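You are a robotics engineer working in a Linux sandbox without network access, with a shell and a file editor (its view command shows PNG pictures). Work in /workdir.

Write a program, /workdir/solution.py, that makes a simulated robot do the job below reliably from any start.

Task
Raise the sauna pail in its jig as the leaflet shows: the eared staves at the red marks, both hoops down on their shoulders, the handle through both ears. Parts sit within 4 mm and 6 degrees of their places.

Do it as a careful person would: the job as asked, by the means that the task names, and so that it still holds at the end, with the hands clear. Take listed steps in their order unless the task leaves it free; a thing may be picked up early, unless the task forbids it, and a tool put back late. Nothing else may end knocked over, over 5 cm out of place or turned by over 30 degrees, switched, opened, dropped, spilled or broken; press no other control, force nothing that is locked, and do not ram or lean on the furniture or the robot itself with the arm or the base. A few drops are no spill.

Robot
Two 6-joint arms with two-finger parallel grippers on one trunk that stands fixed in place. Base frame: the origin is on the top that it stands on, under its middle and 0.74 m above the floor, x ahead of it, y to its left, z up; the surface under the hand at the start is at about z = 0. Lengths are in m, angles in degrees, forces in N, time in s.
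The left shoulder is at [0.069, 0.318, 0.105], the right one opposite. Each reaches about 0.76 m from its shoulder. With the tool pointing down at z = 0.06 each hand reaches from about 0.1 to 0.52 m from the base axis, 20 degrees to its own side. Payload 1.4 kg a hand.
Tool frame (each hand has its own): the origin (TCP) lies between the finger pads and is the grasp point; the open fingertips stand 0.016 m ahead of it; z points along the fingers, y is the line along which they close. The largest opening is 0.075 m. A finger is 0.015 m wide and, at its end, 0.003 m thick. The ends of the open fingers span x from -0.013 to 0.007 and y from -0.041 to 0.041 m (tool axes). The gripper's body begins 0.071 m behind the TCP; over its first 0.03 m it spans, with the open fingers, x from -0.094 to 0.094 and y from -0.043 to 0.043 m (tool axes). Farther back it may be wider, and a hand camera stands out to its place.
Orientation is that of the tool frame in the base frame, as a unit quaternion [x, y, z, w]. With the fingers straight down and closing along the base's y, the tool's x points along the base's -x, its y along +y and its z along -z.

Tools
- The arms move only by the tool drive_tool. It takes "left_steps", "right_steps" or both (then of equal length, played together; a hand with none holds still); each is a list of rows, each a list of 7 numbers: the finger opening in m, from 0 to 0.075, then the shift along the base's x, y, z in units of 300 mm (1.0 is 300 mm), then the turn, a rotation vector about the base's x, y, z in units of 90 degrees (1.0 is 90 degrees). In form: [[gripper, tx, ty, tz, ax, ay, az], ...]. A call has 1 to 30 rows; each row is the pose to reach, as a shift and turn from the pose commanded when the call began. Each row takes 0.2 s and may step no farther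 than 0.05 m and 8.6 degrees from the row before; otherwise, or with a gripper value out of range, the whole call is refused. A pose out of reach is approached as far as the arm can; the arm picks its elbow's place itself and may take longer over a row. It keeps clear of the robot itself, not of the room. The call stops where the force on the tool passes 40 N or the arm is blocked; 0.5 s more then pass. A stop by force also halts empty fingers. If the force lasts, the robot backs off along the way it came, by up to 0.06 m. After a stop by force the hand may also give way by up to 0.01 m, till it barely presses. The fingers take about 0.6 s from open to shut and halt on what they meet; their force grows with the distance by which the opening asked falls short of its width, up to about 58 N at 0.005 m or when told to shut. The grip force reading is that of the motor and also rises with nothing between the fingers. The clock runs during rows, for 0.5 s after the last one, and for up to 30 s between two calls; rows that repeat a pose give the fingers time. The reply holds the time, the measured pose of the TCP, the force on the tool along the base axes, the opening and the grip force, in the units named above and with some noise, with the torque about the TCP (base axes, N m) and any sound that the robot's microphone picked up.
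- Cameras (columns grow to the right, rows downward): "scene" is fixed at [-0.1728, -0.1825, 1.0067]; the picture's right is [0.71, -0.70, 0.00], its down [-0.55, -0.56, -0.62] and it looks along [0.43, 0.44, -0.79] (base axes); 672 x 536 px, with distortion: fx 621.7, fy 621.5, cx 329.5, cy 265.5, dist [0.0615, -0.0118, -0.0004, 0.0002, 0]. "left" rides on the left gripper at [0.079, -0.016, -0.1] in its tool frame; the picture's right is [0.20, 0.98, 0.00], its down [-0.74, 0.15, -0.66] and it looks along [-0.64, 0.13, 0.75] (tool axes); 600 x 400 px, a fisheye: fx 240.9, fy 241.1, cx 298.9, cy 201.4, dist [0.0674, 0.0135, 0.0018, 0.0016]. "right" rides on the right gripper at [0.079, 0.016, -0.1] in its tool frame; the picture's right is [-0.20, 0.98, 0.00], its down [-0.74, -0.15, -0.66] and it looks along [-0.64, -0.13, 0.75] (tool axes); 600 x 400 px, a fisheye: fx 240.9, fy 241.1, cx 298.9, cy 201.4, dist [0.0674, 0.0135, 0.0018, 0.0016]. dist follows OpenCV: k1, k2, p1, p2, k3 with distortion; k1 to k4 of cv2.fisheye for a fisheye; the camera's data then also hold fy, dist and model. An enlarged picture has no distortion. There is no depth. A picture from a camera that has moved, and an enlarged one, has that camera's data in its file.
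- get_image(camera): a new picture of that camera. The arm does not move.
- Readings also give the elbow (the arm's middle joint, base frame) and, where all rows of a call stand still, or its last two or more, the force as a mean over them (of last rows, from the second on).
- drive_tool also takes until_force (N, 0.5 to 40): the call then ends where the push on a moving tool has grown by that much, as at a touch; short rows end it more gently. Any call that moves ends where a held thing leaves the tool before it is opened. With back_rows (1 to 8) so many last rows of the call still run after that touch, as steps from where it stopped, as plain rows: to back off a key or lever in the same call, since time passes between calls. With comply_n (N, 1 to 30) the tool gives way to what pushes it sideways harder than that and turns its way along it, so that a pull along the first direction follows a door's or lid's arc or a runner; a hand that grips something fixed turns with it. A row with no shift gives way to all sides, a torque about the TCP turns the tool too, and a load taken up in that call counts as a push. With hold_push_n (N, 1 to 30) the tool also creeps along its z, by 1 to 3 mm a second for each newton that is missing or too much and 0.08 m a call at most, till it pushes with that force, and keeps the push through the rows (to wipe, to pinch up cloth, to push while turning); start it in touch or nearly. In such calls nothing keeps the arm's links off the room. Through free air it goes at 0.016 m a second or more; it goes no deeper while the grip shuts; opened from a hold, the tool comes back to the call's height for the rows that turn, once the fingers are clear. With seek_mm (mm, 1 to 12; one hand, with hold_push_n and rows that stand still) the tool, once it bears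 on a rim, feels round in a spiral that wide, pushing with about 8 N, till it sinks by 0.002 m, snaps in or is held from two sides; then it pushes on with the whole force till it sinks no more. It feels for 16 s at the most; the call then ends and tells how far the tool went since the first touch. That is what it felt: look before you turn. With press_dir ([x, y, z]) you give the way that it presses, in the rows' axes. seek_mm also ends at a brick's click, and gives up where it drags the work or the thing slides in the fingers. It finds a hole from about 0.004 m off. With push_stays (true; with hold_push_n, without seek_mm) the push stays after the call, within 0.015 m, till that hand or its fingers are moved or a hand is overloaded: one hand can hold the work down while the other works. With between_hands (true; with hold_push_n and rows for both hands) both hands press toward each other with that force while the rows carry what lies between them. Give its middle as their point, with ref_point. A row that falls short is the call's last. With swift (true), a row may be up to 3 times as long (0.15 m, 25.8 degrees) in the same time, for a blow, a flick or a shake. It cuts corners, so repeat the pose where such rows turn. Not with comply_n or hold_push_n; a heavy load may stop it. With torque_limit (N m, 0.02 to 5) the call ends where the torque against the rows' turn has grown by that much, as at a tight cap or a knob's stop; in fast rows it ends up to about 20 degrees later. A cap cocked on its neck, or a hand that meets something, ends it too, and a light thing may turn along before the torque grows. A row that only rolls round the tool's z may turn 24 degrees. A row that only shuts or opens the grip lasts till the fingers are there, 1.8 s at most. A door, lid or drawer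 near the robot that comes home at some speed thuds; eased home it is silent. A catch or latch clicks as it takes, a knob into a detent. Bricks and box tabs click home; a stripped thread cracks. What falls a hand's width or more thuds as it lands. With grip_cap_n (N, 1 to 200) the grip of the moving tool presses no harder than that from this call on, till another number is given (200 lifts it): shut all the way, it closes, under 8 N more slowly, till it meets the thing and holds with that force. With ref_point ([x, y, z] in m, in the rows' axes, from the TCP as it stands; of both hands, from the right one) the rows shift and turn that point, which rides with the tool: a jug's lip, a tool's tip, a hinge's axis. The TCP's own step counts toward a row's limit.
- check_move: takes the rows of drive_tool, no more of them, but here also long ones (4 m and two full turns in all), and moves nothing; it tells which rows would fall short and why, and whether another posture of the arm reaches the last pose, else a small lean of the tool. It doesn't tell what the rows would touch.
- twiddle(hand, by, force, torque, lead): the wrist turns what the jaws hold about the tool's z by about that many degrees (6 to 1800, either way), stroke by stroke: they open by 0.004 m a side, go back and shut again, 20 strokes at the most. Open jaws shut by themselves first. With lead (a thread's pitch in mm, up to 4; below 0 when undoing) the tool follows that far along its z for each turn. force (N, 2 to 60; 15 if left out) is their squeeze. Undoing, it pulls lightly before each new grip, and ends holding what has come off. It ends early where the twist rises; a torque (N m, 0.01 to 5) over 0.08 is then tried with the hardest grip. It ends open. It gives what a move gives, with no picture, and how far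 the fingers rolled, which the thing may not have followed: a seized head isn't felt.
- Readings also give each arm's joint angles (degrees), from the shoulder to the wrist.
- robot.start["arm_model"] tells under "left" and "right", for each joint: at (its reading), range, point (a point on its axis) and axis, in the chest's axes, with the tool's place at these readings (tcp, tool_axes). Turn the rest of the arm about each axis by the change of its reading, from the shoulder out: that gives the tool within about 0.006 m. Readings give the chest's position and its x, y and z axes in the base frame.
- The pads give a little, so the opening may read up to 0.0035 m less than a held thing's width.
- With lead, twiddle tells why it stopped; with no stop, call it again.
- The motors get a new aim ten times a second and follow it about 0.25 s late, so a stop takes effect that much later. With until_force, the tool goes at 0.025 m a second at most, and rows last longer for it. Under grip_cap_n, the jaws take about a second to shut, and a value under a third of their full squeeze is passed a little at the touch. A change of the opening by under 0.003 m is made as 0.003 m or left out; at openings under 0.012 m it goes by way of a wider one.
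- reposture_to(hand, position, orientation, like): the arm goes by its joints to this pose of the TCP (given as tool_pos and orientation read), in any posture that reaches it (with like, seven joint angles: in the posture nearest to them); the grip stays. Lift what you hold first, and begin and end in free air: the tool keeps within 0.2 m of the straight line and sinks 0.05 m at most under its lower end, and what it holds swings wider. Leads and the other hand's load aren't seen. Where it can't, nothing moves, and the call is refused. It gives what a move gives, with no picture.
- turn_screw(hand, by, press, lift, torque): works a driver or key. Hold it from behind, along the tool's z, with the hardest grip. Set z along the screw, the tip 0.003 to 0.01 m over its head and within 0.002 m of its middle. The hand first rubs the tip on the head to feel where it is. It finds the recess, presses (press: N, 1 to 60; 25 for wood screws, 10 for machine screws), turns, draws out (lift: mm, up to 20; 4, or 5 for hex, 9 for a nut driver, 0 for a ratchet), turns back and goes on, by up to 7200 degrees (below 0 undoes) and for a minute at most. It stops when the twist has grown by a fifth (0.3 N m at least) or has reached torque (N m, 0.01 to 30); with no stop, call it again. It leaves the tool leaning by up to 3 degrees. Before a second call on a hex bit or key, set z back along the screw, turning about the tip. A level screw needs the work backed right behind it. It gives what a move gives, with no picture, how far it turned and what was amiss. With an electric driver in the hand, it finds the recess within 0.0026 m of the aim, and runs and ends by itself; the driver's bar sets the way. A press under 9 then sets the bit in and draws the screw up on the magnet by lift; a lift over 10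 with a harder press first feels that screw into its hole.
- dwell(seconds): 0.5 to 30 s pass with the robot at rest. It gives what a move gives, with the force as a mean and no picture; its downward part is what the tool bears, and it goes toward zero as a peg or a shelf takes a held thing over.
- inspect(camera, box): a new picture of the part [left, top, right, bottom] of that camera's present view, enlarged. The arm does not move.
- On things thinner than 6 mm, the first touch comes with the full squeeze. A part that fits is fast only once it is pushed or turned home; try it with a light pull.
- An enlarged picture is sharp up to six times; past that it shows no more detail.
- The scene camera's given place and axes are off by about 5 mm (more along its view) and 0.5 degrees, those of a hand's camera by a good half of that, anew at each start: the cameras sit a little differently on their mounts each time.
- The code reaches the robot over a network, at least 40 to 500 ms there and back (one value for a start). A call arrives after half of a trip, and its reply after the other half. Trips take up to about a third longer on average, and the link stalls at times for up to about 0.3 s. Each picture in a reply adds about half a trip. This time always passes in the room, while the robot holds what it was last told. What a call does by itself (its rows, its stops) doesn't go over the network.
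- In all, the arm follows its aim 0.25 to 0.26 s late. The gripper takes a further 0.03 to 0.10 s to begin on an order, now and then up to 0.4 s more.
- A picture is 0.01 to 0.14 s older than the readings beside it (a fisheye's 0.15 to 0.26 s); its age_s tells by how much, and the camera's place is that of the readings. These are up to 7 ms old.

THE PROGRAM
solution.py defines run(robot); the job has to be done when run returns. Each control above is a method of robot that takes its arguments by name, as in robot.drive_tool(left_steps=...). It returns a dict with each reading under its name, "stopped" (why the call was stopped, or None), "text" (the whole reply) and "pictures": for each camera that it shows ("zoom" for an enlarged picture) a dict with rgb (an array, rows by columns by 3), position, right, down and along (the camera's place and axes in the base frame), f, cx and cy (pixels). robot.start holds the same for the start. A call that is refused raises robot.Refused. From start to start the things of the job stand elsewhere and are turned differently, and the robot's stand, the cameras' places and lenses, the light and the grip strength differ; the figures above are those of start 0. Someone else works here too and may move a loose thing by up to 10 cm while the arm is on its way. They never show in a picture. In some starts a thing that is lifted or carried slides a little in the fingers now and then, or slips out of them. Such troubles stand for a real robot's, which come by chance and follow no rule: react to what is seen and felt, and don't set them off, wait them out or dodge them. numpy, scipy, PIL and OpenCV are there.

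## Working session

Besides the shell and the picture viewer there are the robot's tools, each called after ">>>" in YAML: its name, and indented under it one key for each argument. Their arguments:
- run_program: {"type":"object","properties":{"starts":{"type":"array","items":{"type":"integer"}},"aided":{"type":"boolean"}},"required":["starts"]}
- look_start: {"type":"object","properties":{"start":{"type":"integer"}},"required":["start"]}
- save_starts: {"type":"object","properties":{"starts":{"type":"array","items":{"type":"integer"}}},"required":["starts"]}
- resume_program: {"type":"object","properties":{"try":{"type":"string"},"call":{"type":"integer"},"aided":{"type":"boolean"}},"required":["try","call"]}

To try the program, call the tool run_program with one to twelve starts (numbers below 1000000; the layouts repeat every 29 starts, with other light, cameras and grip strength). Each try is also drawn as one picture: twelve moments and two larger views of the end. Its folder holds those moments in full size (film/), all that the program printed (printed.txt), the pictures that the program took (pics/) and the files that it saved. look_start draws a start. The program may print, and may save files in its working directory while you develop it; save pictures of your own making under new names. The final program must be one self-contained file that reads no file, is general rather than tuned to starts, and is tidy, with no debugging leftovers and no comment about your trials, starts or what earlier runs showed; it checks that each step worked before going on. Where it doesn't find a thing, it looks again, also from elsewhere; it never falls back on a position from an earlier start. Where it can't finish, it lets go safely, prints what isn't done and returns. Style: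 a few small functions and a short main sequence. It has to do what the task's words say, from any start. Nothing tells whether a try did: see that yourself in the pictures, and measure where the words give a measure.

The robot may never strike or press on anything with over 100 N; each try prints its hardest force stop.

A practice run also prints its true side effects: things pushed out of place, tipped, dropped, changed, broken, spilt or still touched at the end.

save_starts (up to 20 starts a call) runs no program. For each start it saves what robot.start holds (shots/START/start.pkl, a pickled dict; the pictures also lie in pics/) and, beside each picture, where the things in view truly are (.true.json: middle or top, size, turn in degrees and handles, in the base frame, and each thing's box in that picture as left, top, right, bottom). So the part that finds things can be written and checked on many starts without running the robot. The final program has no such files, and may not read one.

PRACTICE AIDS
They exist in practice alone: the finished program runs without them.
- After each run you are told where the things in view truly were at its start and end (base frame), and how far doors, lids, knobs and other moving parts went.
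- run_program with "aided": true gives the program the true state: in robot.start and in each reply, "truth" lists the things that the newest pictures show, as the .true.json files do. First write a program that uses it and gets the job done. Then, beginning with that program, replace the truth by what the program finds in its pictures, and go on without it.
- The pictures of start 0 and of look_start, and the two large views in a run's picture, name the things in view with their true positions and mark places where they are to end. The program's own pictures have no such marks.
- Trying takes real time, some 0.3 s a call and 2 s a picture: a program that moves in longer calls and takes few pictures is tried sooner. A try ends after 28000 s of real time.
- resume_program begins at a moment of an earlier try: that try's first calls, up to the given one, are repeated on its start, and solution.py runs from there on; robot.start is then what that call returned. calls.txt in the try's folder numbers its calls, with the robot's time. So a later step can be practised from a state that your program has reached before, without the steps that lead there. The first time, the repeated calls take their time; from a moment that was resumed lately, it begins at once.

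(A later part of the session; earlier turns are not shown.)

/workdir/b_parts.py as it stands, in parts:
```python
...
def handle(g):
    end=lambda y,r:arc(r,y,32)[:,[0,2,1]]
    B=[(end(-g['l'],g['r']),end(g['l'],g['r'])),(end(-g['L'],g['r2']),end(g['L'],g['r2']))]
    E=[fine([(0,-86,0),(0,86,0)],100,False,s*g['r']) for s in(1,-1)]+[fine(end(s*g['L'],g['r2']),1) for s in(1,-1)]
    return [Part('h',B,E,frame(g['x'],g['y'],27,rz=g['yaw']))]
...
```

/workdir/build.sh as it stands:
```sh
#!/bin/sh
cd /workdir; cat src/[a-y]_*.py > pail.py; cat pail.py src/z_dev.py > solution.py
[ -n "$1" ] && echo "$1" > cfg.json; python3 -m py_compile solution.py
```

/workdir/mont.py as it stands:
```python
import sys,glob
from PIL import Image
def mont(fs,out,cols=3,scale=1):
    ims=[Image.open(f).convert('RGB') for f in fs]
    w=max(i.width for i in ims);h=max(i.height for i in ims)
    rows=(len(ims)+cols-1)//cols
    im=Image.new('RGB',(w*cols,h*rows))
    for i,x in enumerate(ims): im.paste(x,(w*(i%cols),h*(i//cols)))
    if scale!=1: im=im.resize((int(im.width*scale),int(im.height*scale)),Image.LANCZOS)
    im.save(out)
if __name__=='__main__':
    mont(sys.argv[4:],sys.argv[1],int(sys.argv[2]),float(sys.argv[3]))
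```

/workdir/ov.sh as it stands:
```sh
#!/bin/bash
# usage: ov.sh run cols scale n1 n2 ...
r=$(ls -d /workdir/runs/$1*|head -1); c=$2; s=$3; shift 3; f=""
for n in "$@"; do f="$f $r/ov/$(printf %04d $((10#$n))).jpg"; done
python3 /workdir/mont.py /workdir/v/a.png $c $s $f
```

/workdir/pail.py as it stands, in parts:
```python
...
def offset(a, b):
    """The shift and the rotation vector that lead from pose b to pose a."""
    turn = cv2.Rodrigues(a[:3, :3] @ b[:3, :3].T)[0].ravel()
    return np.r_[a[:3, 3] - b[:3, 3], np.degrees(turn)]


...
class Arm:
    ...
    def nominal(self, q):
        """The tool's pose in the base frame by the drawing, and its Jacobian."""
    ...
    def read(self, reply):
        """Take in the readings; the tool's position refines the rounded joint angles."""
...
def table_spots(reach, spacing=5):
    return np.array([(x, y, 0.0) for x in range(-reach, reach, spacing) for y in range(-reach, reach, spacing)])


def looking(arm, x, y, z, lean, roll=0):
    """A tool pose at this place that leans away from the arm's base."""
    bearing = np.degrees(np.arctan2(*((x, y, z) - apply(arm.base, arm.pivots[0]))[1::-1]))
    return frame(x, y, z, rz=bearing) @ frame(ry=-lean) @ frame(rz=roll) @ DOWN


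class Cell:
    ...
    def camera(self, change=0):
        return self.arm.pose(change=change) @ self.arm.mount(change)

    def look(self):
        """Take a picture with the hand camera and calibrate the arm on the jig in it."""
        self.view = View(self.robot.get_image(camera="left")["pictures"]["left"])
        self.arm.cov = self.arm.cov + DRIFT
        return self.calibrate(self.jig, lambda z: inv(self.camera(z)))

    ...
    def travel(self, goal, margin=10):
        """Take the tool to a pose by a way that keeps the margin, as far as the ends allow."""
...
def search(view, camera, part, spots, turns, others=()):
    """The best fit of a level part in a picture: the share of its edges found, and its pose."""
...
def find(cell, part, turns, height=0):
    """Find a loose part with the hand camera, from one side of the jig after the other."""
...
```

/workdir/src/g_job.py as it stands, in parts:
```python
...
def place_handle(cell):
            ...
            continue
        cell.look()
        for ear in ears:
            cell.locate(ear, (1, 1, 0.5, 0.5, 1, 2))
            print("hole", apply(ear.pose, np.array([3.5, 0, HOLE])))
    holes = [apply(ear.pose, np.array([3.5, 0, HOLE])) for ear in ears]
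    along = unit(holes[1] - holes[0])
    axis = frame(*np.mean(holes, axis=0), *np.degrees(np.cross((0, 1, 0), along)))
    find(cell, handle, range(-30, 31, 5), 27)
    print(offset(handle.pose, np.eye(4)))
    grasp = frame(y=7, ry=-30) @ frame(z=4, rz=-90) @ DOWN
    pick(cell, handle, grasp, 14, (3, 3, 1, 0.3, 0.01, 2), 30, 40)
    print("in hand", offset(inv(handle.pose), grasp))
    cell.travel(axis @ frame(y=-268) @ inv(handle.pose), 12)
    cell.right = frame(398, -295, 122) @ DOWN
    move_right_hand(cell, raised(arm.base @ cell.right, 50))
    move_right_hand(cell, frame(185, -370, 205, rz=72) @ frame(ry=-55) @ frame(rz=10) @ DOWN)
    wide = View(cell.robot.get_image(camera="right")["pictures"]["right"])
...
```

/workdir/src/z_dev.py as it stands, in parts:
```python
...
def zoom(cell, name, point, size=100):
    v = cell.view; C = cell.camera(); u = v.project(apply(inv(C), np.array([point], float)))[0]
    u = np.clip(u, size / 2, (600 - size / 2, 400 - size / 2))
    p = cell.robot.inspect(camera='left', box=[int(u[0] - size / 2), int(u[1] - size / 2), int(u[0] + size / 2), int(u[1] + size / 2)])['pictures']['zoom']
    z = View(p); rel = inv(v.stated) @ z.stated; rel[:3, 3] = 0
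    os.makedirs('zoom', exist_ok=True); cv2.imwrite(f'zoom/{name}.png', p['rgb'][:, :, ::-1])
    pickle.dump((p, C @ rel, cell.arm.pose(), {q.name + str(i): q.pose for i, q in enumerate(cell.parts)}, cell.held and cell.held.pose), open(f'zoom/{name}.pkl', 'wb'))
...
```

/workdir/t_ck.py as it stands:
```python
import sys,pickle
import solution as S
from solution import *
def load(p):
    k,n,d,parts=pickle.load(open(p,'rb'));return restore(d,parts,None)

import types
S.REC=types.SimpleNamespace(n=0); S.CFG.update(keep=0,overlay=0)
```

>>> resume_program:
  try: "021_start10"
  call: 495

```text
start 10: the program ran to its end; ended at 817 s after 9 calls; force stops 0; side effects: none; picture: runs/022_start10/film.png
truly, at the start (base frame, m): pail bottom middle [0.575, 0.64, 0.025], turned -85.0 degrees; plain stave middle [0.226, 0.52, 0.069], turned -90.0 degrees; plain stave middle [0.278, 0.52, 0.069], turned -90.0 degrees; plain stave middle [0.33, 0.52, 0.069], turned -90.0 degrees; plain stave middle [0.382, 0.52, 0.069], turned -90.0 degrees; eared stave middle [0.434, 0.519, 0.1], turned -90.0 degrees; plain stave middle [0.226, 0.18, 0.069], turned -90.0 degrees; plain stave middle [0.278, 0.18, 0.069], turned -90.0 degrees; plain stave middle [0.33, 0.18, 0.069], turned -90.0 degrees; plain stave middle [0.382, 0.18, 0.069], turned -90.0 degrees; eared stave middle [0.434, 0.18, 0.1], turned -90.0 degrees; broad hoop middle [0.265, 0.672, 0.011], turned -87.0 degrees; narrow hoop middle [0.231, 0.0, 0.007], turned -75.0 degrees; pail handle middle [0.44, 0.025, 0.027], turned -90.0 degrees; new leather middle [0.3, -0.365, 0.008], turned -90.0 degrees; new leather middle [0.25, -0.44, 0.008], turned -90.0 degrees
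truly, at the end (base frame, m): pail bottom middle [0.3, 0.349, 0.047], turned -126.0 degrees; plain stave middle [0.258, 0.41, 0.075], turned -143.0 degrees; plain stave middle [0.344, 0.409, 0.075], turned 144.0 degrees; plain stave middle [0.231, 0.373, 0.075], turned -108.0 degrees; plain stave middle [0.37, 0.372, 0.075], turned 108.0 degrees; eared stave middle [0.301, 0.423, 0.106], turned 180.0 degrees; plain stave middle [0.23, 0.326, 0.075], turned -71.0 degrees; plain stave middle [0.257, 0.29, 0.075], turned -36.0 degrees; plain stave middle [0.342, 0.29, 0.075], turned 36.0 degrees; plain stave middle [0.37, 0.327, 0.075], turned 72.0 degrees; eared stave middle [0.299, 0.276, 0.106], turned 0.0 degrees; broad hoop middle [0.299, 0.35, 0.055], turned -28.0 degrees; narrow hoop middle [0.3, 0.35, 0.111], turned 11.0 degrees; pail handle middle [0.44, 0.025, 0.027], turned -90.0 degrees; new leather middle [0.3, -0.365, 0.008], turned -90.0 degrees; new leather middle [0.25, -0.44, 0.008], turned -90.0 degrees
== 14 the handle: call 495, 0s
   route 27 rows 1.3s
   [497] jig 0.93 n730 [ 0.   -0.29 -0.26 -0.1  -0.03  0.27]
   [497] eared stave 0.81 n115 [ 0.42 -0.54 -0.03 -0.02  0.47 -0.22]
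hole [ -0.58 -70.78 180.22]
   [497] eared stave 0.85 n157 [-1.01 -0.98  0.19  0.45  0.06 -0.41]
hole [ -0.02  68.99 180.68]
   route 37 rows 0.8s
   [500] jig 0.89 n753 [ 0.18  0.47 -0.73  0.16  0.   -0.15]
   [500] eared stave 0.78 n162 [-0.48 -0.01  0.31 -0.42 -0.71  0.24]
hole [  0.67 -68.21 180.57]
   [500] eared stave 0.77 n134 [-0.22 -0.3   0.03 -0.02 -0.01 -0.43]
hole [  0.24  68.76 180.71]
   route 49 rows 0.2s
   [503] jig 0.00 n0 [0. 0. 0. 0. 0. 0.]
   [503] handle 1.00 n158 [-21.31   3.65   1.13  -0.1    0.01  -9.59]
   [503] handle 0.59 n210 [ 2.34 -0.08  0.07  0.06 -0.   -5.07]
   [503] handle 0.82 n210 [ 0.02 -2.65 -0.44 -0.03 -0.    1.23]
[-463.62  545.9    28.13   -0.1    -0.      0.41]
call 504
Traceback (most recent call last):
  File "solution.py", line 1014, in run
    step(cell, *args)
    ~~~~^^^^^^^^^^^^^
  File "solution.py", line 894, in place_handle
    pick(cell, handle, grasp, 14, (3, 3, 1, 0.3, 0.01, 2), 30, 40)
    ~~~~^^^^^^^^^^^^^^^^^^^^^^^^^^^^^^^^^^^^^^^^^^^^^^^^^^^^^^^^^^
  File "solution.py", line 729, in pick
    cell.travel(raised(part.pose, back) @ grasp)
    ~~~~~~~~~~~^^^^^^^^^^^^^^^^^^^^^^^^^^^^^^^^^
  File "solution.py", line 643, in travel
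    raise Trouble("a pose is out of reach")
<run_path>.Trouble: a pose is out of reach
```

```bash
cd /workdir; ./ov.sh 022 2 0.7 497 500 503
```

```text
(no output)
```

View /workdir/v/a.png

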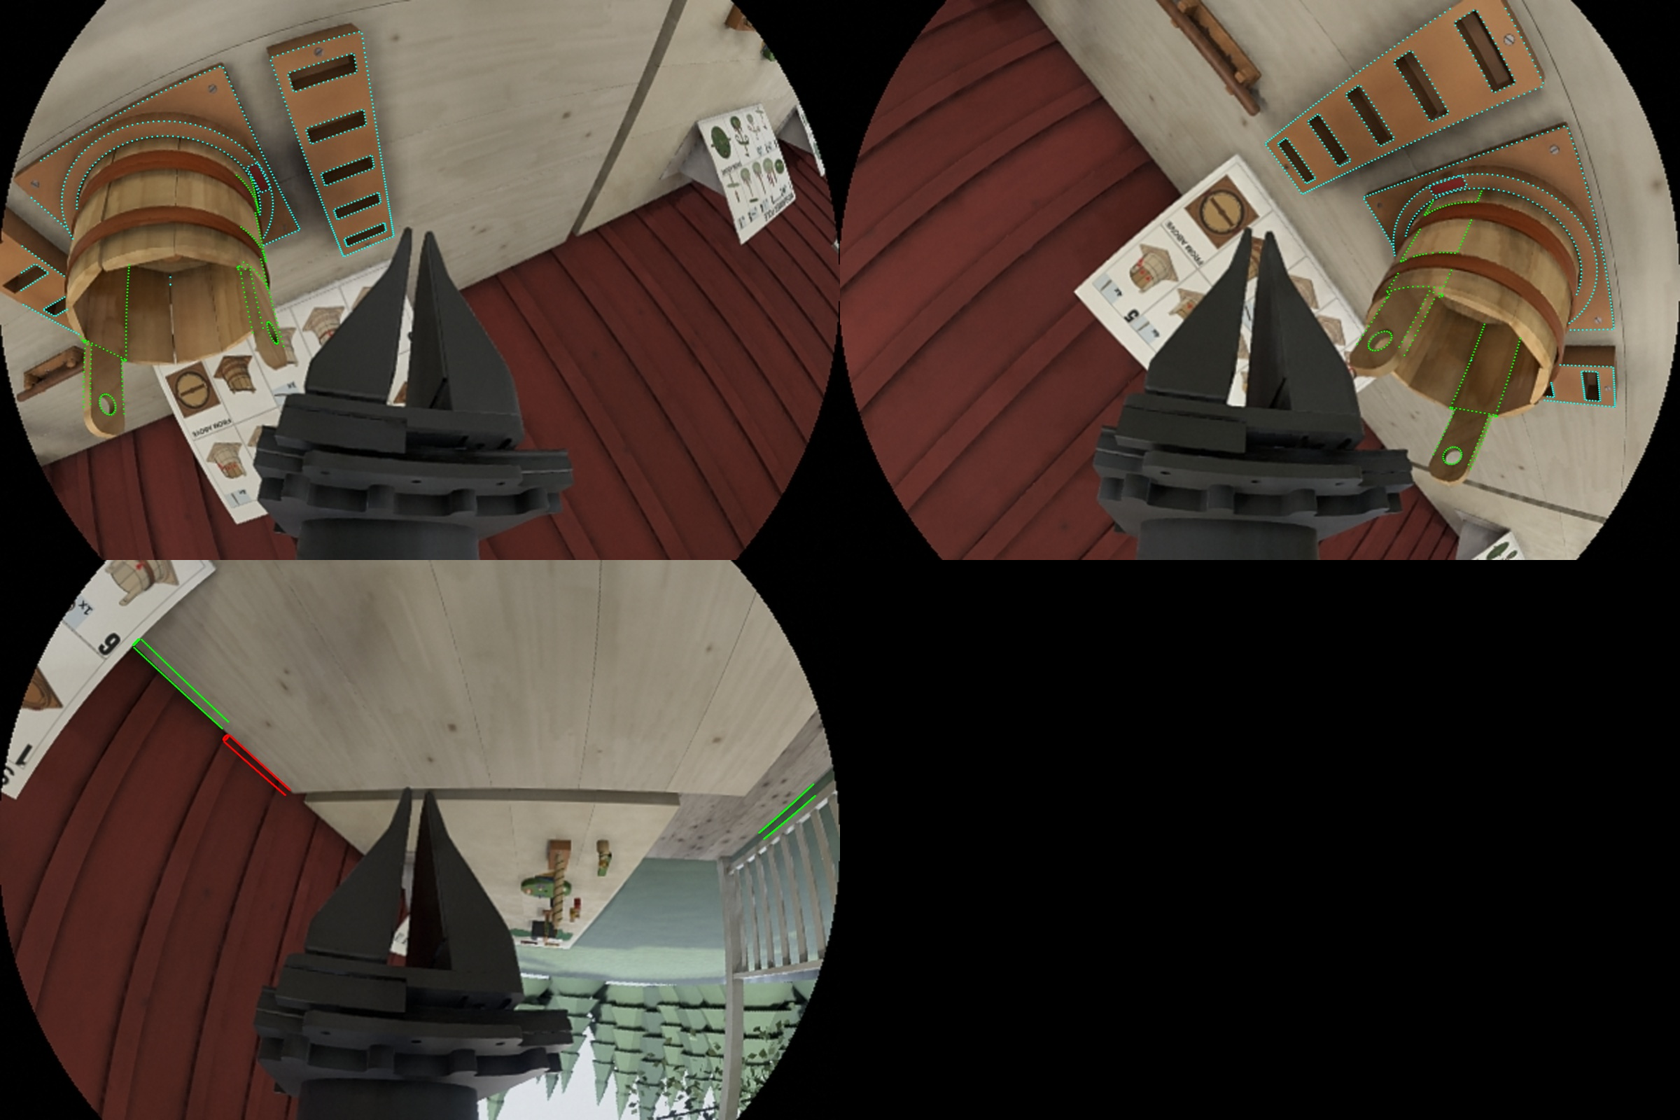

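```bash
cd /workdir; python3 - <<'E'
p='src/g_job.py';s=open(p).read()
s=s.replace("    find(cell, handle, range(-30, 31, 5), 27)\n","""    cell.travel(looking(arm, 20, -280, 200, 25, 10), 25)
    cell.look()
    share, handle.pose = search(cell.view, cell.camera(), handle, table_spots(100, 3) + (140, -415, 27), range(-15, 16, 3), cell.parts)
    cell.parts.append(handle)
    zoom(cell, "cradle", (140, -325, 15), 200)
""")
open(p,'w').write(s)
E
./build.sh
```

```text
(no output)
```

>>> resume_program:
  try: "021_start10"
  call: 495

```text
start 10: the program ran to its end; ended at 927 s after 115 calls; force stops 0; side effects: none; picture: runs/023_start10/film.png
truly, at the start (base frame, m): pail bottom middle [0.575, 0.64, 0.025], turned -85.0 degrees; plain stave middle [0.226, 0.52, 0.069], turned -90.0 degrees; plain stave middle [0.278, 0.52, 0.069], turned -90.0 degrees; plain stave middle [0.33, 0.52, 0.069], turned -90.0 degrees; plain stave middle [0.382, 0.52, 0.069], turned -90.0 degrees; eared stave middle [0.434, 0.519, 0.1], turned -90.0 degrees; plain stave middle [0.226, 0.18, 0.069], turned -90.0 degrees; plain stave middle [0.278, 0.18, 0.069], turned -90.0 degrees; plain stave middle [0.33, 0.18, 0.069], turned -90.0 degrees; plain stave middle [0.382, 0.18, 0.069], turned -90.0 degrees; eared stave middle [0.434, 0.18, 0.1], turned -90.0 degrees; broad hoop middle [0.265, 0.672, 0.011], turned -87.0 degrees; narrow hoop middle [0.231, 0.0, 0.007], turned -75.0 degrees; pail handle middle [0.44, 0.025, 0.027], turned -90.0 degrees; new leather middle [0.3, -0.365, 0.008], turned -90.0 degrees; new leather middle [0.25, -0.44, 0.008], turned -90.0 degrees
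truly, at the end (base frame, m): pail bottom middle [0.3, 0.35, 0.047], turned -126.0 degrees; plain stave middle [0.258, 0.41, 0.075], turned -143.0 degrees; plain stave middle [0.343, 0.409, 0.075], turned 144.0 degrees; plain stave middle [0.231, 0.372, 0.075], turned -108.0 degrees; plain stave middle [0.37, 0.372, 0.075], turned 108.0 degrees; eared stave middle [0.301, 0.423, 0.106], turned -180.0 degrees; plain stave middle [0.231, 0.327, 0.075], turned -72.0 degrees; plain stave middle [0.257, 0.29, 0.075], turned -36.0 degrees; plain stave middle [0.344, 0.291, 0.075], turned 36.0 degrees; plain stave middle [0.37, 0.327, 0.075], turned 73.0 degrees; eared stave middle [0.301, 0.277, 0.106], turned 0.0 degrees; broad hoop middle [0.301, 0.35, 0.055], turned -27.0 degrees; narrow hoop middle [0.301, 0.35, 0.111], turned 13.0 degrees; pail handle middle [0.301, 0.355, 0.179], turned -89.0 degrees; leaflet middle [0.636, 0.341, 0.133], turned -90.0 degrees; new leather middle [0.3, -0.365, 0.008], turned -90.0 degrees
04 -0.    0.53]
tip [ -3.56 -54.94 179.1 ] left only [ -0.48 -54.84 178.78] grip only [  0.03 -54.83 181.5 ] [  -0.41 -234.91  179.96   -0.27   -0.03    1.  ] [ 0.  -2.7  0.4]
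   [561] jig 0.90 n409 [-0.03 -0.19 -0.17 -0.04  0.05  0.03]
   [561] handle 0.97 n86 [ 0.11 -0.   -0.79 -0.67 -0.    0.31]
   [562] eared stave 0.67 n93 [-0.    0.   -0.   -0.06 -0.24 -0.05]
   [562] handle 0.75 n123 [-0.99 -2.38  0.24  0.37  0.    0.15]
tip [  2.81  -1.76 181.21] left only [  4.28   0.62 179.8 ] grip only [  5.14   0.58 182.7 ] [   2.13 -181.76  179.58    0.52    0.22   -0.22] [-0.7 -2.4  0.4]
   settle 0.42 in 2
   [585] jig 0.97 n374 [ 0.02  0.07 -0.22  0.14  0.    0.08]
   [585] handle 0.90 n71 [ 0.4  -0.   -1.07 -0.51  0.    0.51]
   [586] eared stave 0.69 n85 [ 0.01 -0.    0.01 -0.14 -0.31 -0.18]
   [586] handle 0.86 n132 [-1.24 -2.86  1.09  0.19 -0.   -0.33]
tip [  1.03  55.53 180.88] left only [  1.22  58.39 179.21] grip only [  2.44  58.38 181.88] [   1.3  -124.47  180.43    0.14    0.03    0.09] [ 0.9 -0.9 -0.2]
   settle 0.26 in 0
   [590] jig 0.97 n359 [ 0.03 -0.16 -0.   -0.03 -0.01 -0.06]
   [590] handle 0.80 n70 [ 0.08 -0.   -0.8  -0.38  0.    0.5 ]
   [591] eared stave 0.67 n85 [ 0.   -0.    0.   -0.07 -0.32 -0.07]
   [591] handle 0.85 n132 [-1.2  -2.53  0.75  0.07 -0.   -0.38]
tip [  0.59  62.48 180.52] left only [  0.58  65.02 179.56] grip only [  2.07  65.01 181.55] [   0.49 -117.52  179.99    0.17    0.04   -0.03] [-0.7 -0.2 -0.4]
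   [598] jig 0.95 n315 [ 0.01 -0.19 -0.03 -0.09  0.   -0.01]
   [598] handle 0.82 n66 [ 0.02 -0.   -0.74 -0.36  0.    0.52]
   [599] eared stave 0.76 n85 [ 0.   -0.    0.   -0.04 -0.32 -0.05]
   [599] handle 0.87 n127 [-1.15 -2.51  0.59  0.16 -0.   -0.41]
tip [  0.86  79.57 180.71] left only [  0.71  82.08 179.61] grip only [  2.31  82.09 181.48] [   0.94 -100.43  180.97   -0.08   -0.07    0.03] [ 1.  -0.9  1.3]
   settle 0.62 in 2
   [606] jig 0.98 n291 [-0.08  0.13  0.    0.03 -0.01  0.04]
   [606] handle 0.89 n75 [ 0.45  0.01 -1.07 -0.17 -0.    0.8 ]
   [607] eared stave 0.76 n85 [ 0.   -0.    0.   -0.03 -0.34 -0.08]
   [607] handle 0.84 n121 [-1.38 -2.86  1.06 -0.13 -0.   -0.6 ]
tip [ -0.03  90.88 180.42] left only [ -0.61  93.74 179.78] grip only [  1.46  93.76 181.39] [  1.59 -89.11 180.42  -0.     0.28   0.51] [-0.8 -0.9 -1.1]
   [610] jig 0.97 n331 [-0.07  0.41  0.02  0.16  0.06  0.05]
   [610] handle 0.82 n57 [ 0.63 -0.02 -1.13 -0.28  0.    0.11]
free [ 0.63  0.51 -1.7  -0.37  0.27  0.47]
== end: call 610, 375s
```

```bash
cd /workdir; head -60 runs/023_start10/printed.txt; ls runs/023_start10/ov
```

```text
== 14 the handle: call 495, 0s
   route 27 rows 1.5s
   [497] jig 0.91 n731 [ 0.19 -0.13 -0.25 -0.06 -0.01  0.16]
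   [497] eared stave 0.73 n115 [ 0.47 -0.48  0.04 -0.11  0.55 -0.33]
hole [ -0.26 -71.07 180.29]
   [497] eared stave 0.85 n158 [-1.03 -0.92  0.15  0.35  0.11 -0.3 ]
hole [ -0.41  69.11 180.64]
   route 38 rows 1.6s
   [500] jig 0.88 n751 [ 0.28  0.49 -0.45  0.12 -0.07 -0.03]
   [500] eared stave 0.78 n160 [-0.68  0.07  0.12 -0.33 -0.76 -0.08]
hole [  0.78 -68.16 180.46]
   [500] eared stave 0.70 n135 [-0.34 -0.61  0.03  0.06  0.04 -0.36]
hole [  0.4   68.89 180.66]
   route 28 rows 0.1s
   [502] jig 0.97 n268 [-0.4  -0.08 -0.14  0.04  0.13  0.02]
   [502] handle 0.94 n210 [-1.32  0.83 -0.1  -0.03 -0.    0.05]
   [502] handle 0.86 n195 [-1.42 -1.29 -0.05 -0.01 -0.    0.03]
   [502] handle 0.48 n181 [ 3.01  0.46  0.19 -0.02 -0.    8.61]
[ 140.68 -415.17   26.9    -0.03   -0.      0.05]
   route 31 rows 0.2s
   [507] jig 0.00 n0 [0. 0. 0. 0. 0. 0.]
   [507] handle 0.69 n90 [-0.9   0.   -0.11  0.05 -0.   -0.04]
   settle 1.18 in 1
   [511] jig 0.00 n0 [0. 0. 0. 0. 0. 0.]
   [511] handle 0.88 n96 [ 0.76  0.01 -0.48  0.07  0.    0.16]
width 12.4
   [513] jig 0.00 n0 [0. 0. 0. 0. 0. 0.]
   [513] handle 0.82 n91 [-0.9   0.    0.02  0.03 -0.   -0.41]
in hand [-0.04 -0.45  1.46 -0.38  0.01  0.28]
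   route 32 rows 0.1s
   !! 517 None ['right hand out of reach, approached as far as the arm can: row 2 (row 2: joint 4 at its end (1 is at the shoulder); short by 0.008 m and 0.0 degrees)']
   [519] jig 0.84 n768 [-17.11  -2.18  -2.82   1.76   2.47  -2.35]
   [520] jig 0.99 n158 [-0.4   0.24  0.81 -0.01 -0.14 -0.06]
   [520] handle 0.92 n89 [ 0.03  0.   -0.94  0.   -0.    0.17]
   [521] eared stave 0.70 n151 [-0.01  0.   -0.    0.39 -0.28  0.27]
   [521] handle 0.74 n137 [-0.04 -0.    0.52 -0.31 -0.   -0.33]
tip [ -1.38 -88.16 178.27] left only [ -2.38 -88.18 178.74] grip only [ -1.88 -88.17 179.68] [   0.95 -268.15  178.51   -0.08    0.47    0.74] [ 2.2 -2.   1.2]
   settle 0.47 in 0
   [526] jig 0.99 n165 [ 0.02 -0.04  0.09 -0.09 -0.06  0.06]
   [526] handle 0.97 n86 [ 0.04 -0.   -0.87 -0.51  0.   -0.01]
   [527] eared stave 0.75 n150 [-0.    0.    0.    0.36 -0.33  0.29]
   [527] handle 0.73 n147 [-0.02 -0.    0.41 -0.02  0.   -0.18]
tip [  0.72 -80.28 179.84] left only [  0.17 -80.28 179.5 ] grip only [  0.11 -80.29 181.96] [   0.91 -260.28  180.31   -0.15    0.03    0.06] [ 0.7 -2.4  1.7]
   settle 0.23 in 0
   [530] jig 0.99 n177 [-0.08 -0.25 -0.07 -0.06  0.02 -0.06]
   [530] handle 0.98 n86 [ 0.09 -0.   -0.92 -0.49 -0.    0.07]
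   [531] eared stave 0.69 n150 [-0.    0.    0.    0.33 -0.35  0.3 ]
   [531] handle 0.74 n151 [ 0.03 -0.    0.38  0.13  0.   -0.11]
tip [  0.45 -76.35 180.65] left only [  0.06 -76.35 179.87] grip only [  0.21 -76.36 182.34] [   1.25 -256.35  179.78    0.27    0.1     0.25] [-0.1 -1.7  1.2]
   [540] jig 0.99 n237 [ 0.03  0.11  0.11  0.01 -0.03  0.02]
   [540] handle 0.97 n86 [ 0.08 -0.   -0.86 -0.59  0.    0.19]
   [541] eared stave 0.68 n149 [ 0.    0.    0.01  0.3  -0.44  0.3 ]
   [541] handle 0.61 n144 [-1.41 -0.08  0.2   0.04 -0.    0.53]
tip [ -3.56 -54.94 179.1 ] left only [ -0.48 -54.84 178.78] grip only [  0.03 -54.83 181.5 ] [  -0.41 -234.91  179.96   -0.27   -0.03    1.  ] [ 0.  -2.7  0.4]
   [561] jig 0.90 n409 [-0.03 -0.19 -0.17 -0.04  0.05  0.03]
   [561] handle 0.97 n86 [ 0.11 -0.   -0.79 -0.67 -0.    0.31]
   [562] eared stave 0.67 n93 [-0.    0.   -0.   -0.06 -0.24 -0.05]
   [562] handle 0.75 n123 [-0.99 -2.38  0.24  0.37  0.    0.15]
tip [  2.81  -1.76 181.21] left only [  4.28   0.62 179.8 ] grip only [  5.14   0.58 182.7 ] [   2.13 -181.76  179.58    0.52    0.22   -0.22] [-0.7 -2.4  0.4]
   settle 0.42 in 2
0497.jpg
0500.jpg
0502.jpg
0507.jpg
0511.jpg
0513.jpg
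0519.jpg
0520.jpg
0521.jpg
0526.jpg
0527.jpg
0530.jpg
0531.jpg
0540.jpg
0541.jpg
0561.jpg
0562.jpg
0585.jpg
0586.jpg
0590.jpg
0591.jpg
0598.jpg
0599.jpg
0606.jpg
0607.jpg
0610.jpg
```

View /workdir/runs/023_start10/film.png

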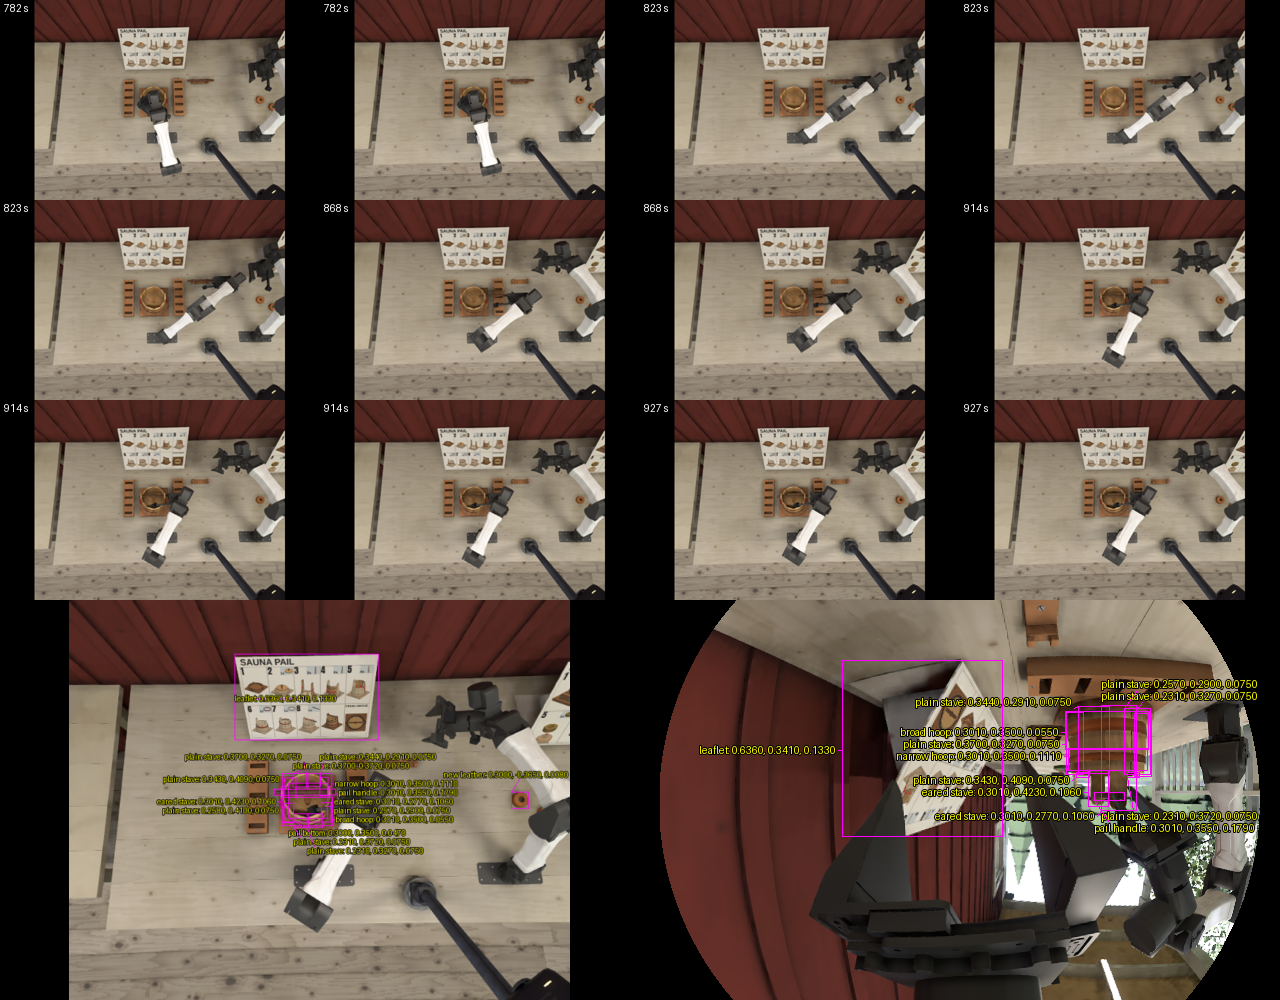

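```bash
cd /workdir; ./ov.sh 023 3 0.5 521 531 541 562 586 607; cp v/a.png v/b.png; ./ov.sh 023 3 0.5 502 507 513 519 520 610; python3 mont.py v/c.png 1 1 runs/023_start10/zoom/cradle.png
```

```text
(no output)
```

View /workdir/v/b.png

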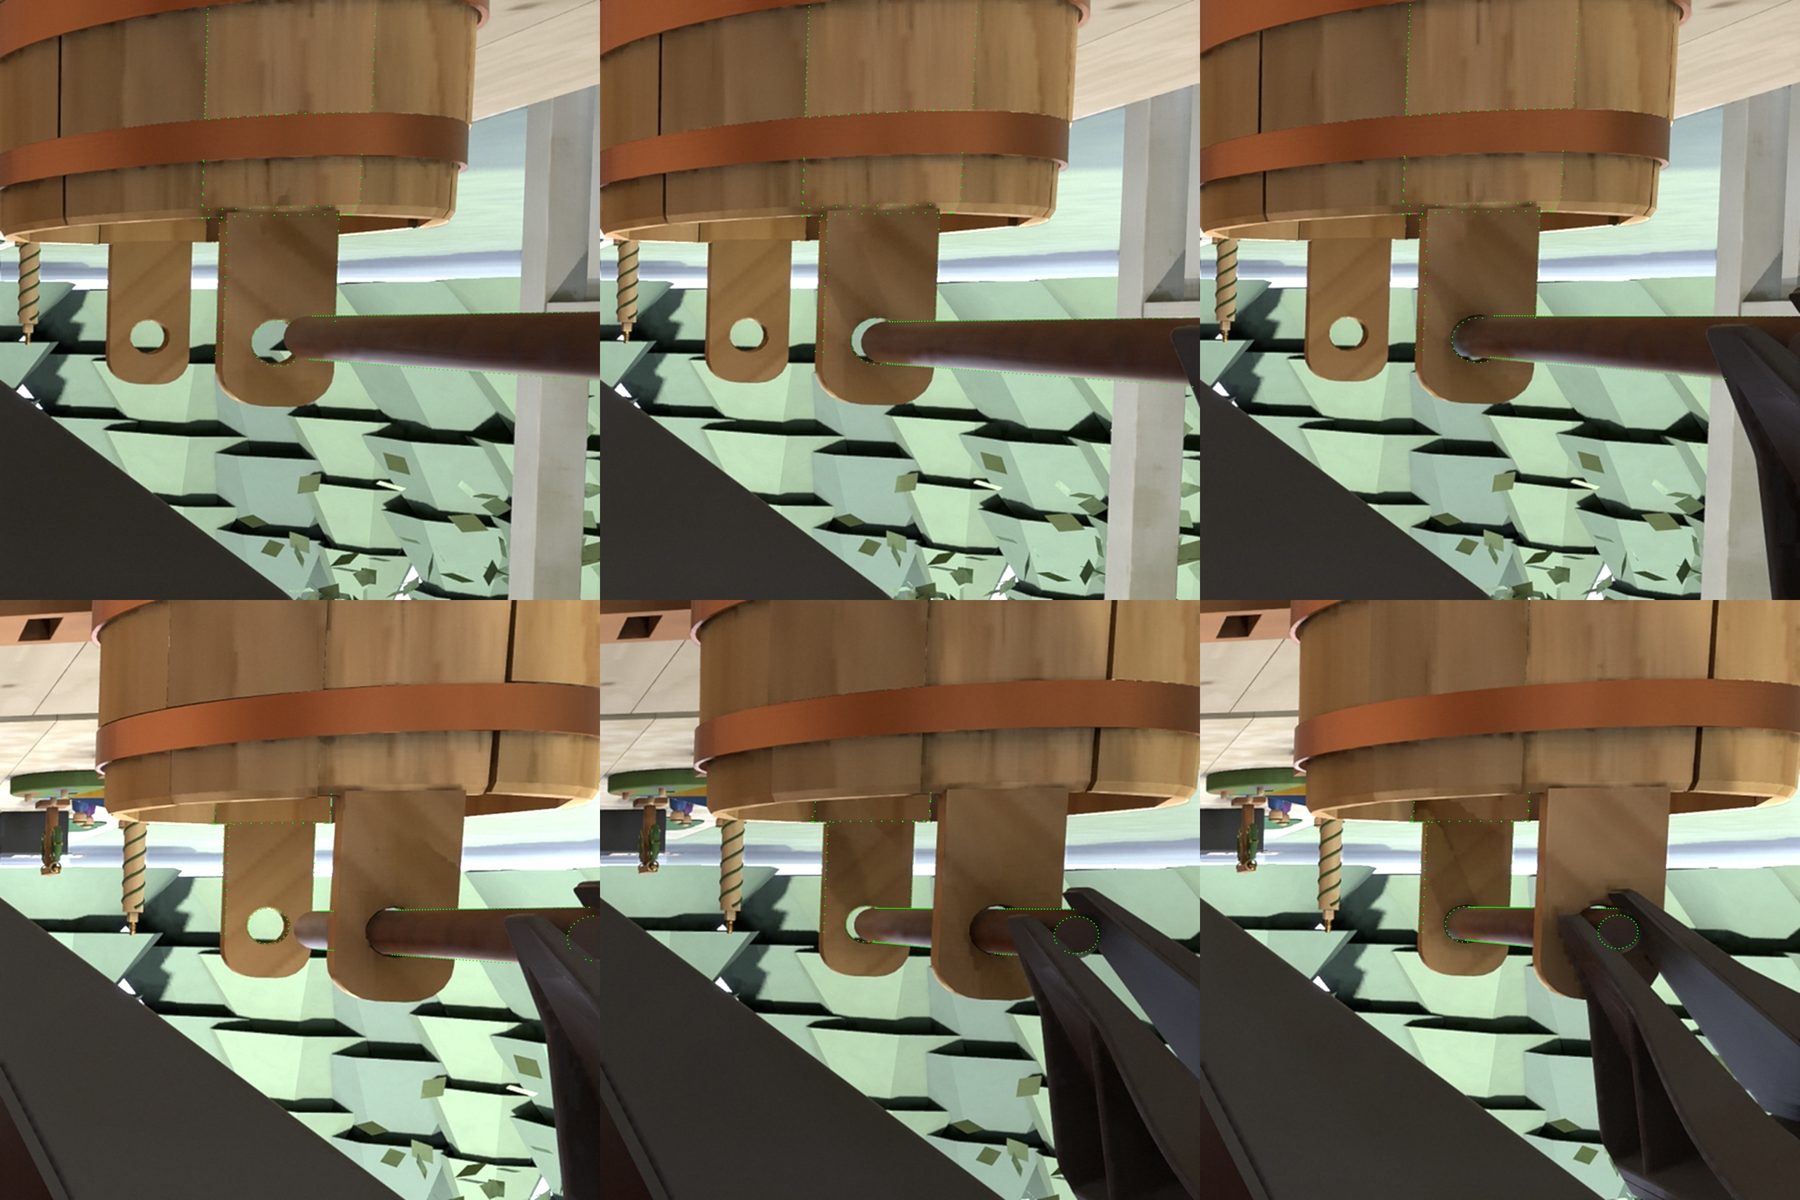

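View /workdir/v/a.png

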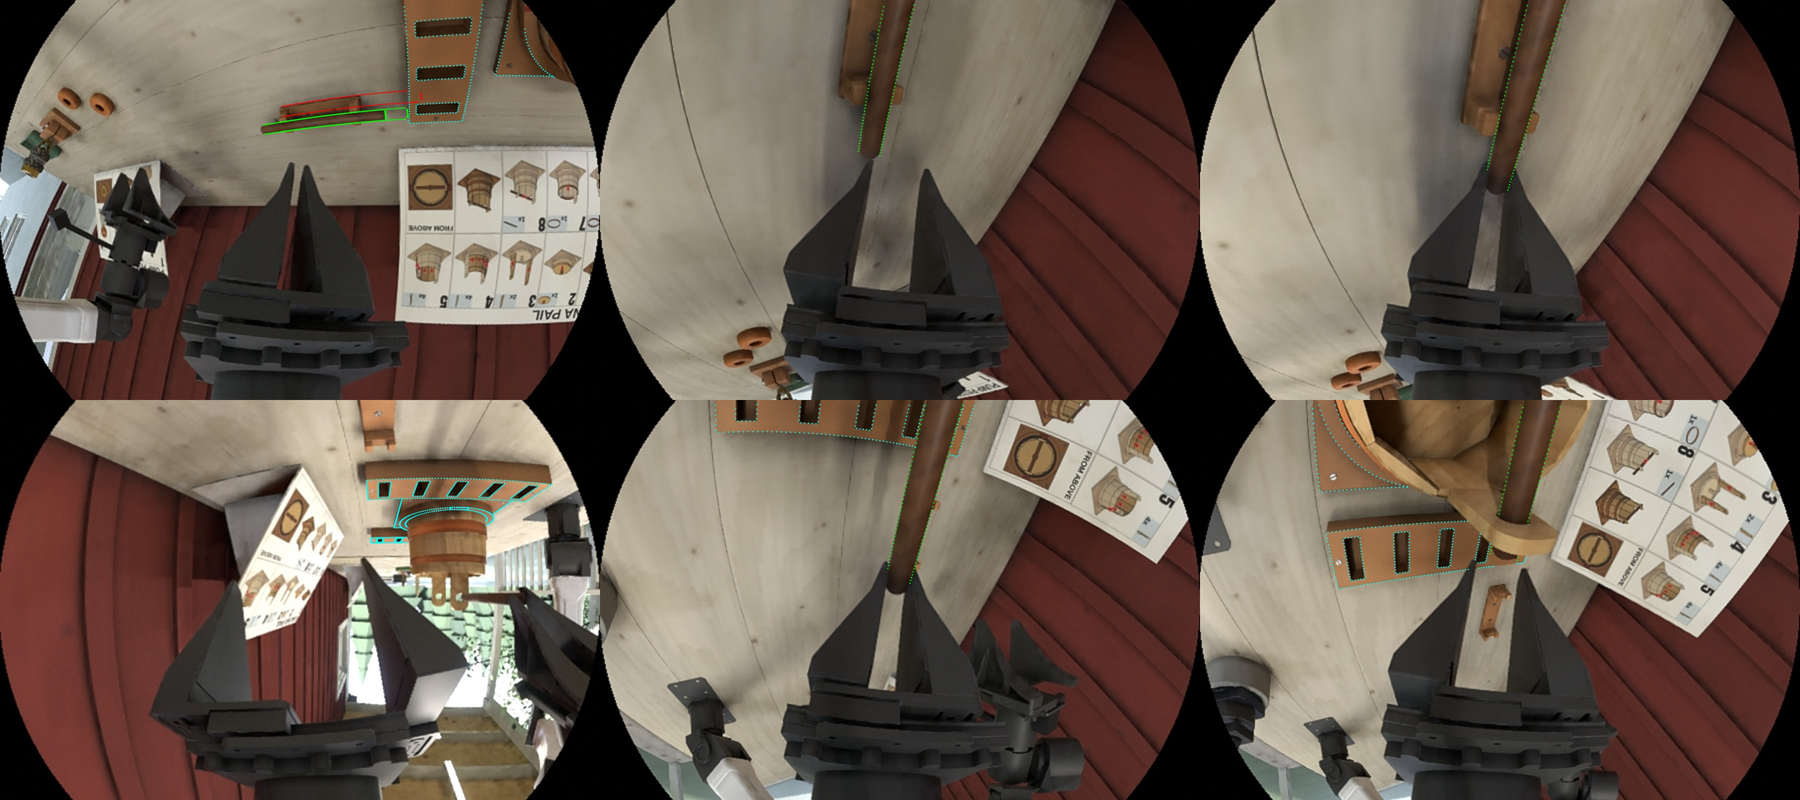

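View /workdir/v/c.png

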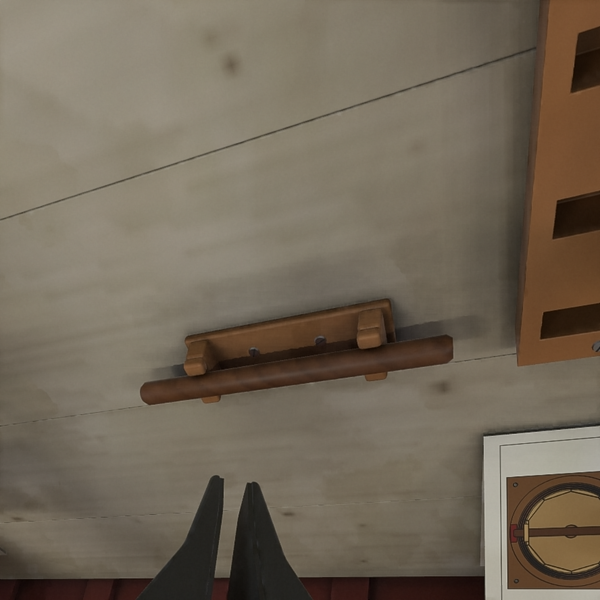

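```bash
cd /workdir; python3 - <<'E'
import glob,json,numpy as np
for d in sorted(glob.glob('shots/*'),key=lambda s:int(s.split('/')[1])):
    T={};ear=set();oth={}
    for f in glob.glob(d+'/pics/*.true.json'):
        for t in json.load(open(f))['things']:
            c=(np.array(t['centre'])*1000-(300,350,0)).round().astype(int).tolist()
            if t['name']=='eared stave': ear.add(tuple(c[:2]))
            elif t['name'] in('pail bottom','broad hoop','narrow hoop','pail handle','leaflet'): T[t['name']]=c[:2]
            elif t['name']!='plain stave': oth[t['name']]=c+[int(t['size'][2]*1000)]
    print(d[6:],[T.get(k) for k in('pail bottom','broad hoop','narrow hoop','pail handle','leaflet')],sorted(ear),oth)
E
```

```text
0 [[115, 298], [-103, 328], [17, -367], [140, -325], None] [(134, -170), (134, 170)] {'new leather': [-50, -790, 8, 16]}
2 [[179, 307], [-30, 358], [-117, -344], [140, -325], None] [(134, -170), (134, 170)] {'new leather': [-50, -790, 8, 16]}
3 [[134, 349], [-56, 331], [-93, -348], [140, -325], None] [(134, -170), (134, 169)] {'new leather': [-50, -790, 8, 16]}
5 [[191, 286], [-49, 367], [27, -308], [140, -325], None] [(134, -170), (134, 171)] {'new leather': [-50, -790, 8, 16]}
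6 [[186, 341], [-22, 365], [-121, -317], [140, -325], None] [(134, -170), (134, 170)] {'new leather': [-50, -790, 8, 16]}
7 [[203, 322], [-22, 318], [-97, -318], [140, -325], None] [(134, -170), (134, 169)] {'new leather': [-50, -790, 8, 16]}
8 [[294, 234], [-100, 341], [-53, -365], [140, -325], None] [(134, -170), (134, 170)] {'new leather': [-50, -790, 8, 16]}
9 [[78, 383], [-115, 321], [-22, -329], [140, -325], None] [(134, -170), (134, 170)] {'new leather': [-50, -790, 8, 16]}
10 [[275, 290], [-35, 322], [-69, -350], [140, -325], None] [(134, -170), (134, 169)] {'new leather': [-50, -790, 8, 16]}
11 [[215, 310], [-41, 339], [-82, -354], [140, -325], None] [(134, -170), (134, 170)] {'new leather': [-50, -790, 8, 16]}
12 [[118, 329], [-116, 339], [-7, -341], [140, -325], [332, -38]] [(134, -170), (134, 170)] {'new leather': [0, -715, 8, 16]}
14 [[166, 331], [-39, 344], [-87, -357], [140, -325], None] [(134, -170), (134, 170)] {'new leather': [-50, -790, 8, 16]}
15 [[153, 330], [-75, 315], [-24, -361], [140, -325], None] [(134, -170), (134, 170)] {'new leather': [-50, -790, 8, 16]}
16 [[179, 355], [-43, 342], [-9, -367], [140, -325], None] [(134, -170), (134, 170)] {'new leather': [-50, -790, 8, 16]}
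18 [[137, 328], [-69, 345], [-120, -337], [140, -325], None] [(134, -170), (134, 170)] {'new leather': [-50, -790, 8, 16]}
20 [[225, 314], [-74, 336], [-11, -362], [140, -325], None] [(134, -170), (134, 170)] {'new leather': [-50, -790, 8, 16]}
21 [[130, 373], [-98, 345], [0, -350], [140, -325], None] [(134, -170), (134, 170)] {'new leather': [-50, -790, 8, 16]}
22 [[160, 339], [-77, 359], [-16, -324], [140, -325], None] [(134, -170), (134, 170)] {'new leather': [-50, -790, 8, 16]}
23 [[181, 334], [-34, 334], [5, -365], [140, -325], None] [(134, -170), (134, 170)] {'new leather': [-50, -790, 8, 16]}
24 [[226, 324], [-18, 308], [-25, -358], [140, -325], None] [(134, -170), (134, 170)] {'new leather': [-50, -790, 8, 16]}
25 [[173, 313], [-41, 320], [25, -372], [140, -325], None] [(134, -170), (134, 169)] {'new leather': [-50, -790, 8, 16]}
26 [[217, 302], [-33, 329], [-119, -336], [140, -325], None] [(134, -170), (134, 170)] {'new leather': [-50, -790, 8, 16]}
28 [[279, 238], [-132, 309], [7, -364], [140, -325], None] [(134, -170), (134, 170)] {'new leather': [-50, -790, 8, 16]}
30 [[187, 359], [-18, 328], [-54, -369], [140, -325], None] [(134, -170), (134, 170)] {'new leather': [-50, -790, 8, 16]}
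33 [[212, 328], [-99, 339], [-73, -318], [140, -325], None] [(134, -170), (134, 170)] {'new leather': [-50, -790, 8, 16]}
42 [[130, 330], [-65, 356], [6, -362], [140, -325], None] [(134, -170), (134, 170)] {'new leather': [-50, -790, 8, 16]}
```

```bash
cd /workdir; cat t_servo.py; cat > t_lead.py <<'E'
from t_ck import *
import glob
c=load('runs/021_start10/ck14.pkl');a=c.arm
R=[]
for r in ('017','018','019','021','023'):
    R+=pickle.load(open(glob.glob(f'runs/{r}*/servo.pkl')[0],'rb'))
rows=[]
for s in R:
    p=s['path']
    if len(p)<6: continue
    d=p[-1]-p[-2];way=np.clip(d/0.03,-1,1)
    need=s['aims'][-1]-s['q']   # lead that would have been right
    miss=s['q']-p[-1]
    e=offset(a.pose(s['q']),a.pose(p[-1]))
    rows.append((s['q'],way,need,miss,e,abs(d),s['held']))
    if norm(e[:3])>4: print(s['n'],len(p),s['held'],'q',s['q'].round(),'way',way.round(1),'miss',miss,'e',e[:3].round(1))
print(len(rows),np.percentile([norm(r[4][:3]) for r in rows],[50,75,90,100]))
Q=np.array([r[0] for r in rows]);W=np.array([r[1] for r in rows]);N=np.array([r[2] for r in rows]);M=np.array([r[3] for r in rows])
def lev(q):
    pose,sl=a.nominal(q)
    return -(np.degrees(sl[2])+np.cross(sl[3:].T,pose[:3,:3]@(-35,0,-90))[:,2])/1000
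Lv=np.array([lev(q) for q in Q])
for j in range(6):
    k=abs(W[:,j])==1
    for name,X in (('const',np.c_[np.ones(len(Q)),W[:,j]]),('lev',np.c_[np.ones(len(Q)),W[:,j],Lv[:,j],Lv[:,j]*W[:,j]])):
        b=np.linalg.lstsq(X[k],N[k,j],rcond=None)[0];print(j,name,b,'res',np.std(N[k,j]-X[k]@b).round(3),'now',np.sqrt(np.mean(M[k,j]**2)).round(3),'lev range',Lv[:,j].min().round(2),Lv[:,j].max().round(2))
E
python3 t_lead.py
```

```text
import pickle,sys,numpy as np
np.set_printoptions(precision=2,suppress=True,linewidth=230,sign=' ')
S=pickle.load(open(sys.argv[1]+'/servo.pkl','rb'))
for d in S[int(sys.argv[2]):int(sys.argv[3])]:
    print(d['n'],len(d['path']),'want',d['path'][-1]-d['q0'],'went',d['m']-d['m0'],'lag',d['aims'][-1]-d['m'])Traceback (most recent call last):
  File "/workdir/t_lead.py", line 6, in <module>
    R+=pickle.load(open(glob.glob(f'runs/{r}*/servo.pkl')[0],'rb'))
                        ~~~~~~~~~~~~~~~~~~~~~~~~~~~~~~~~~^^^
IndexError: list index out of range
```

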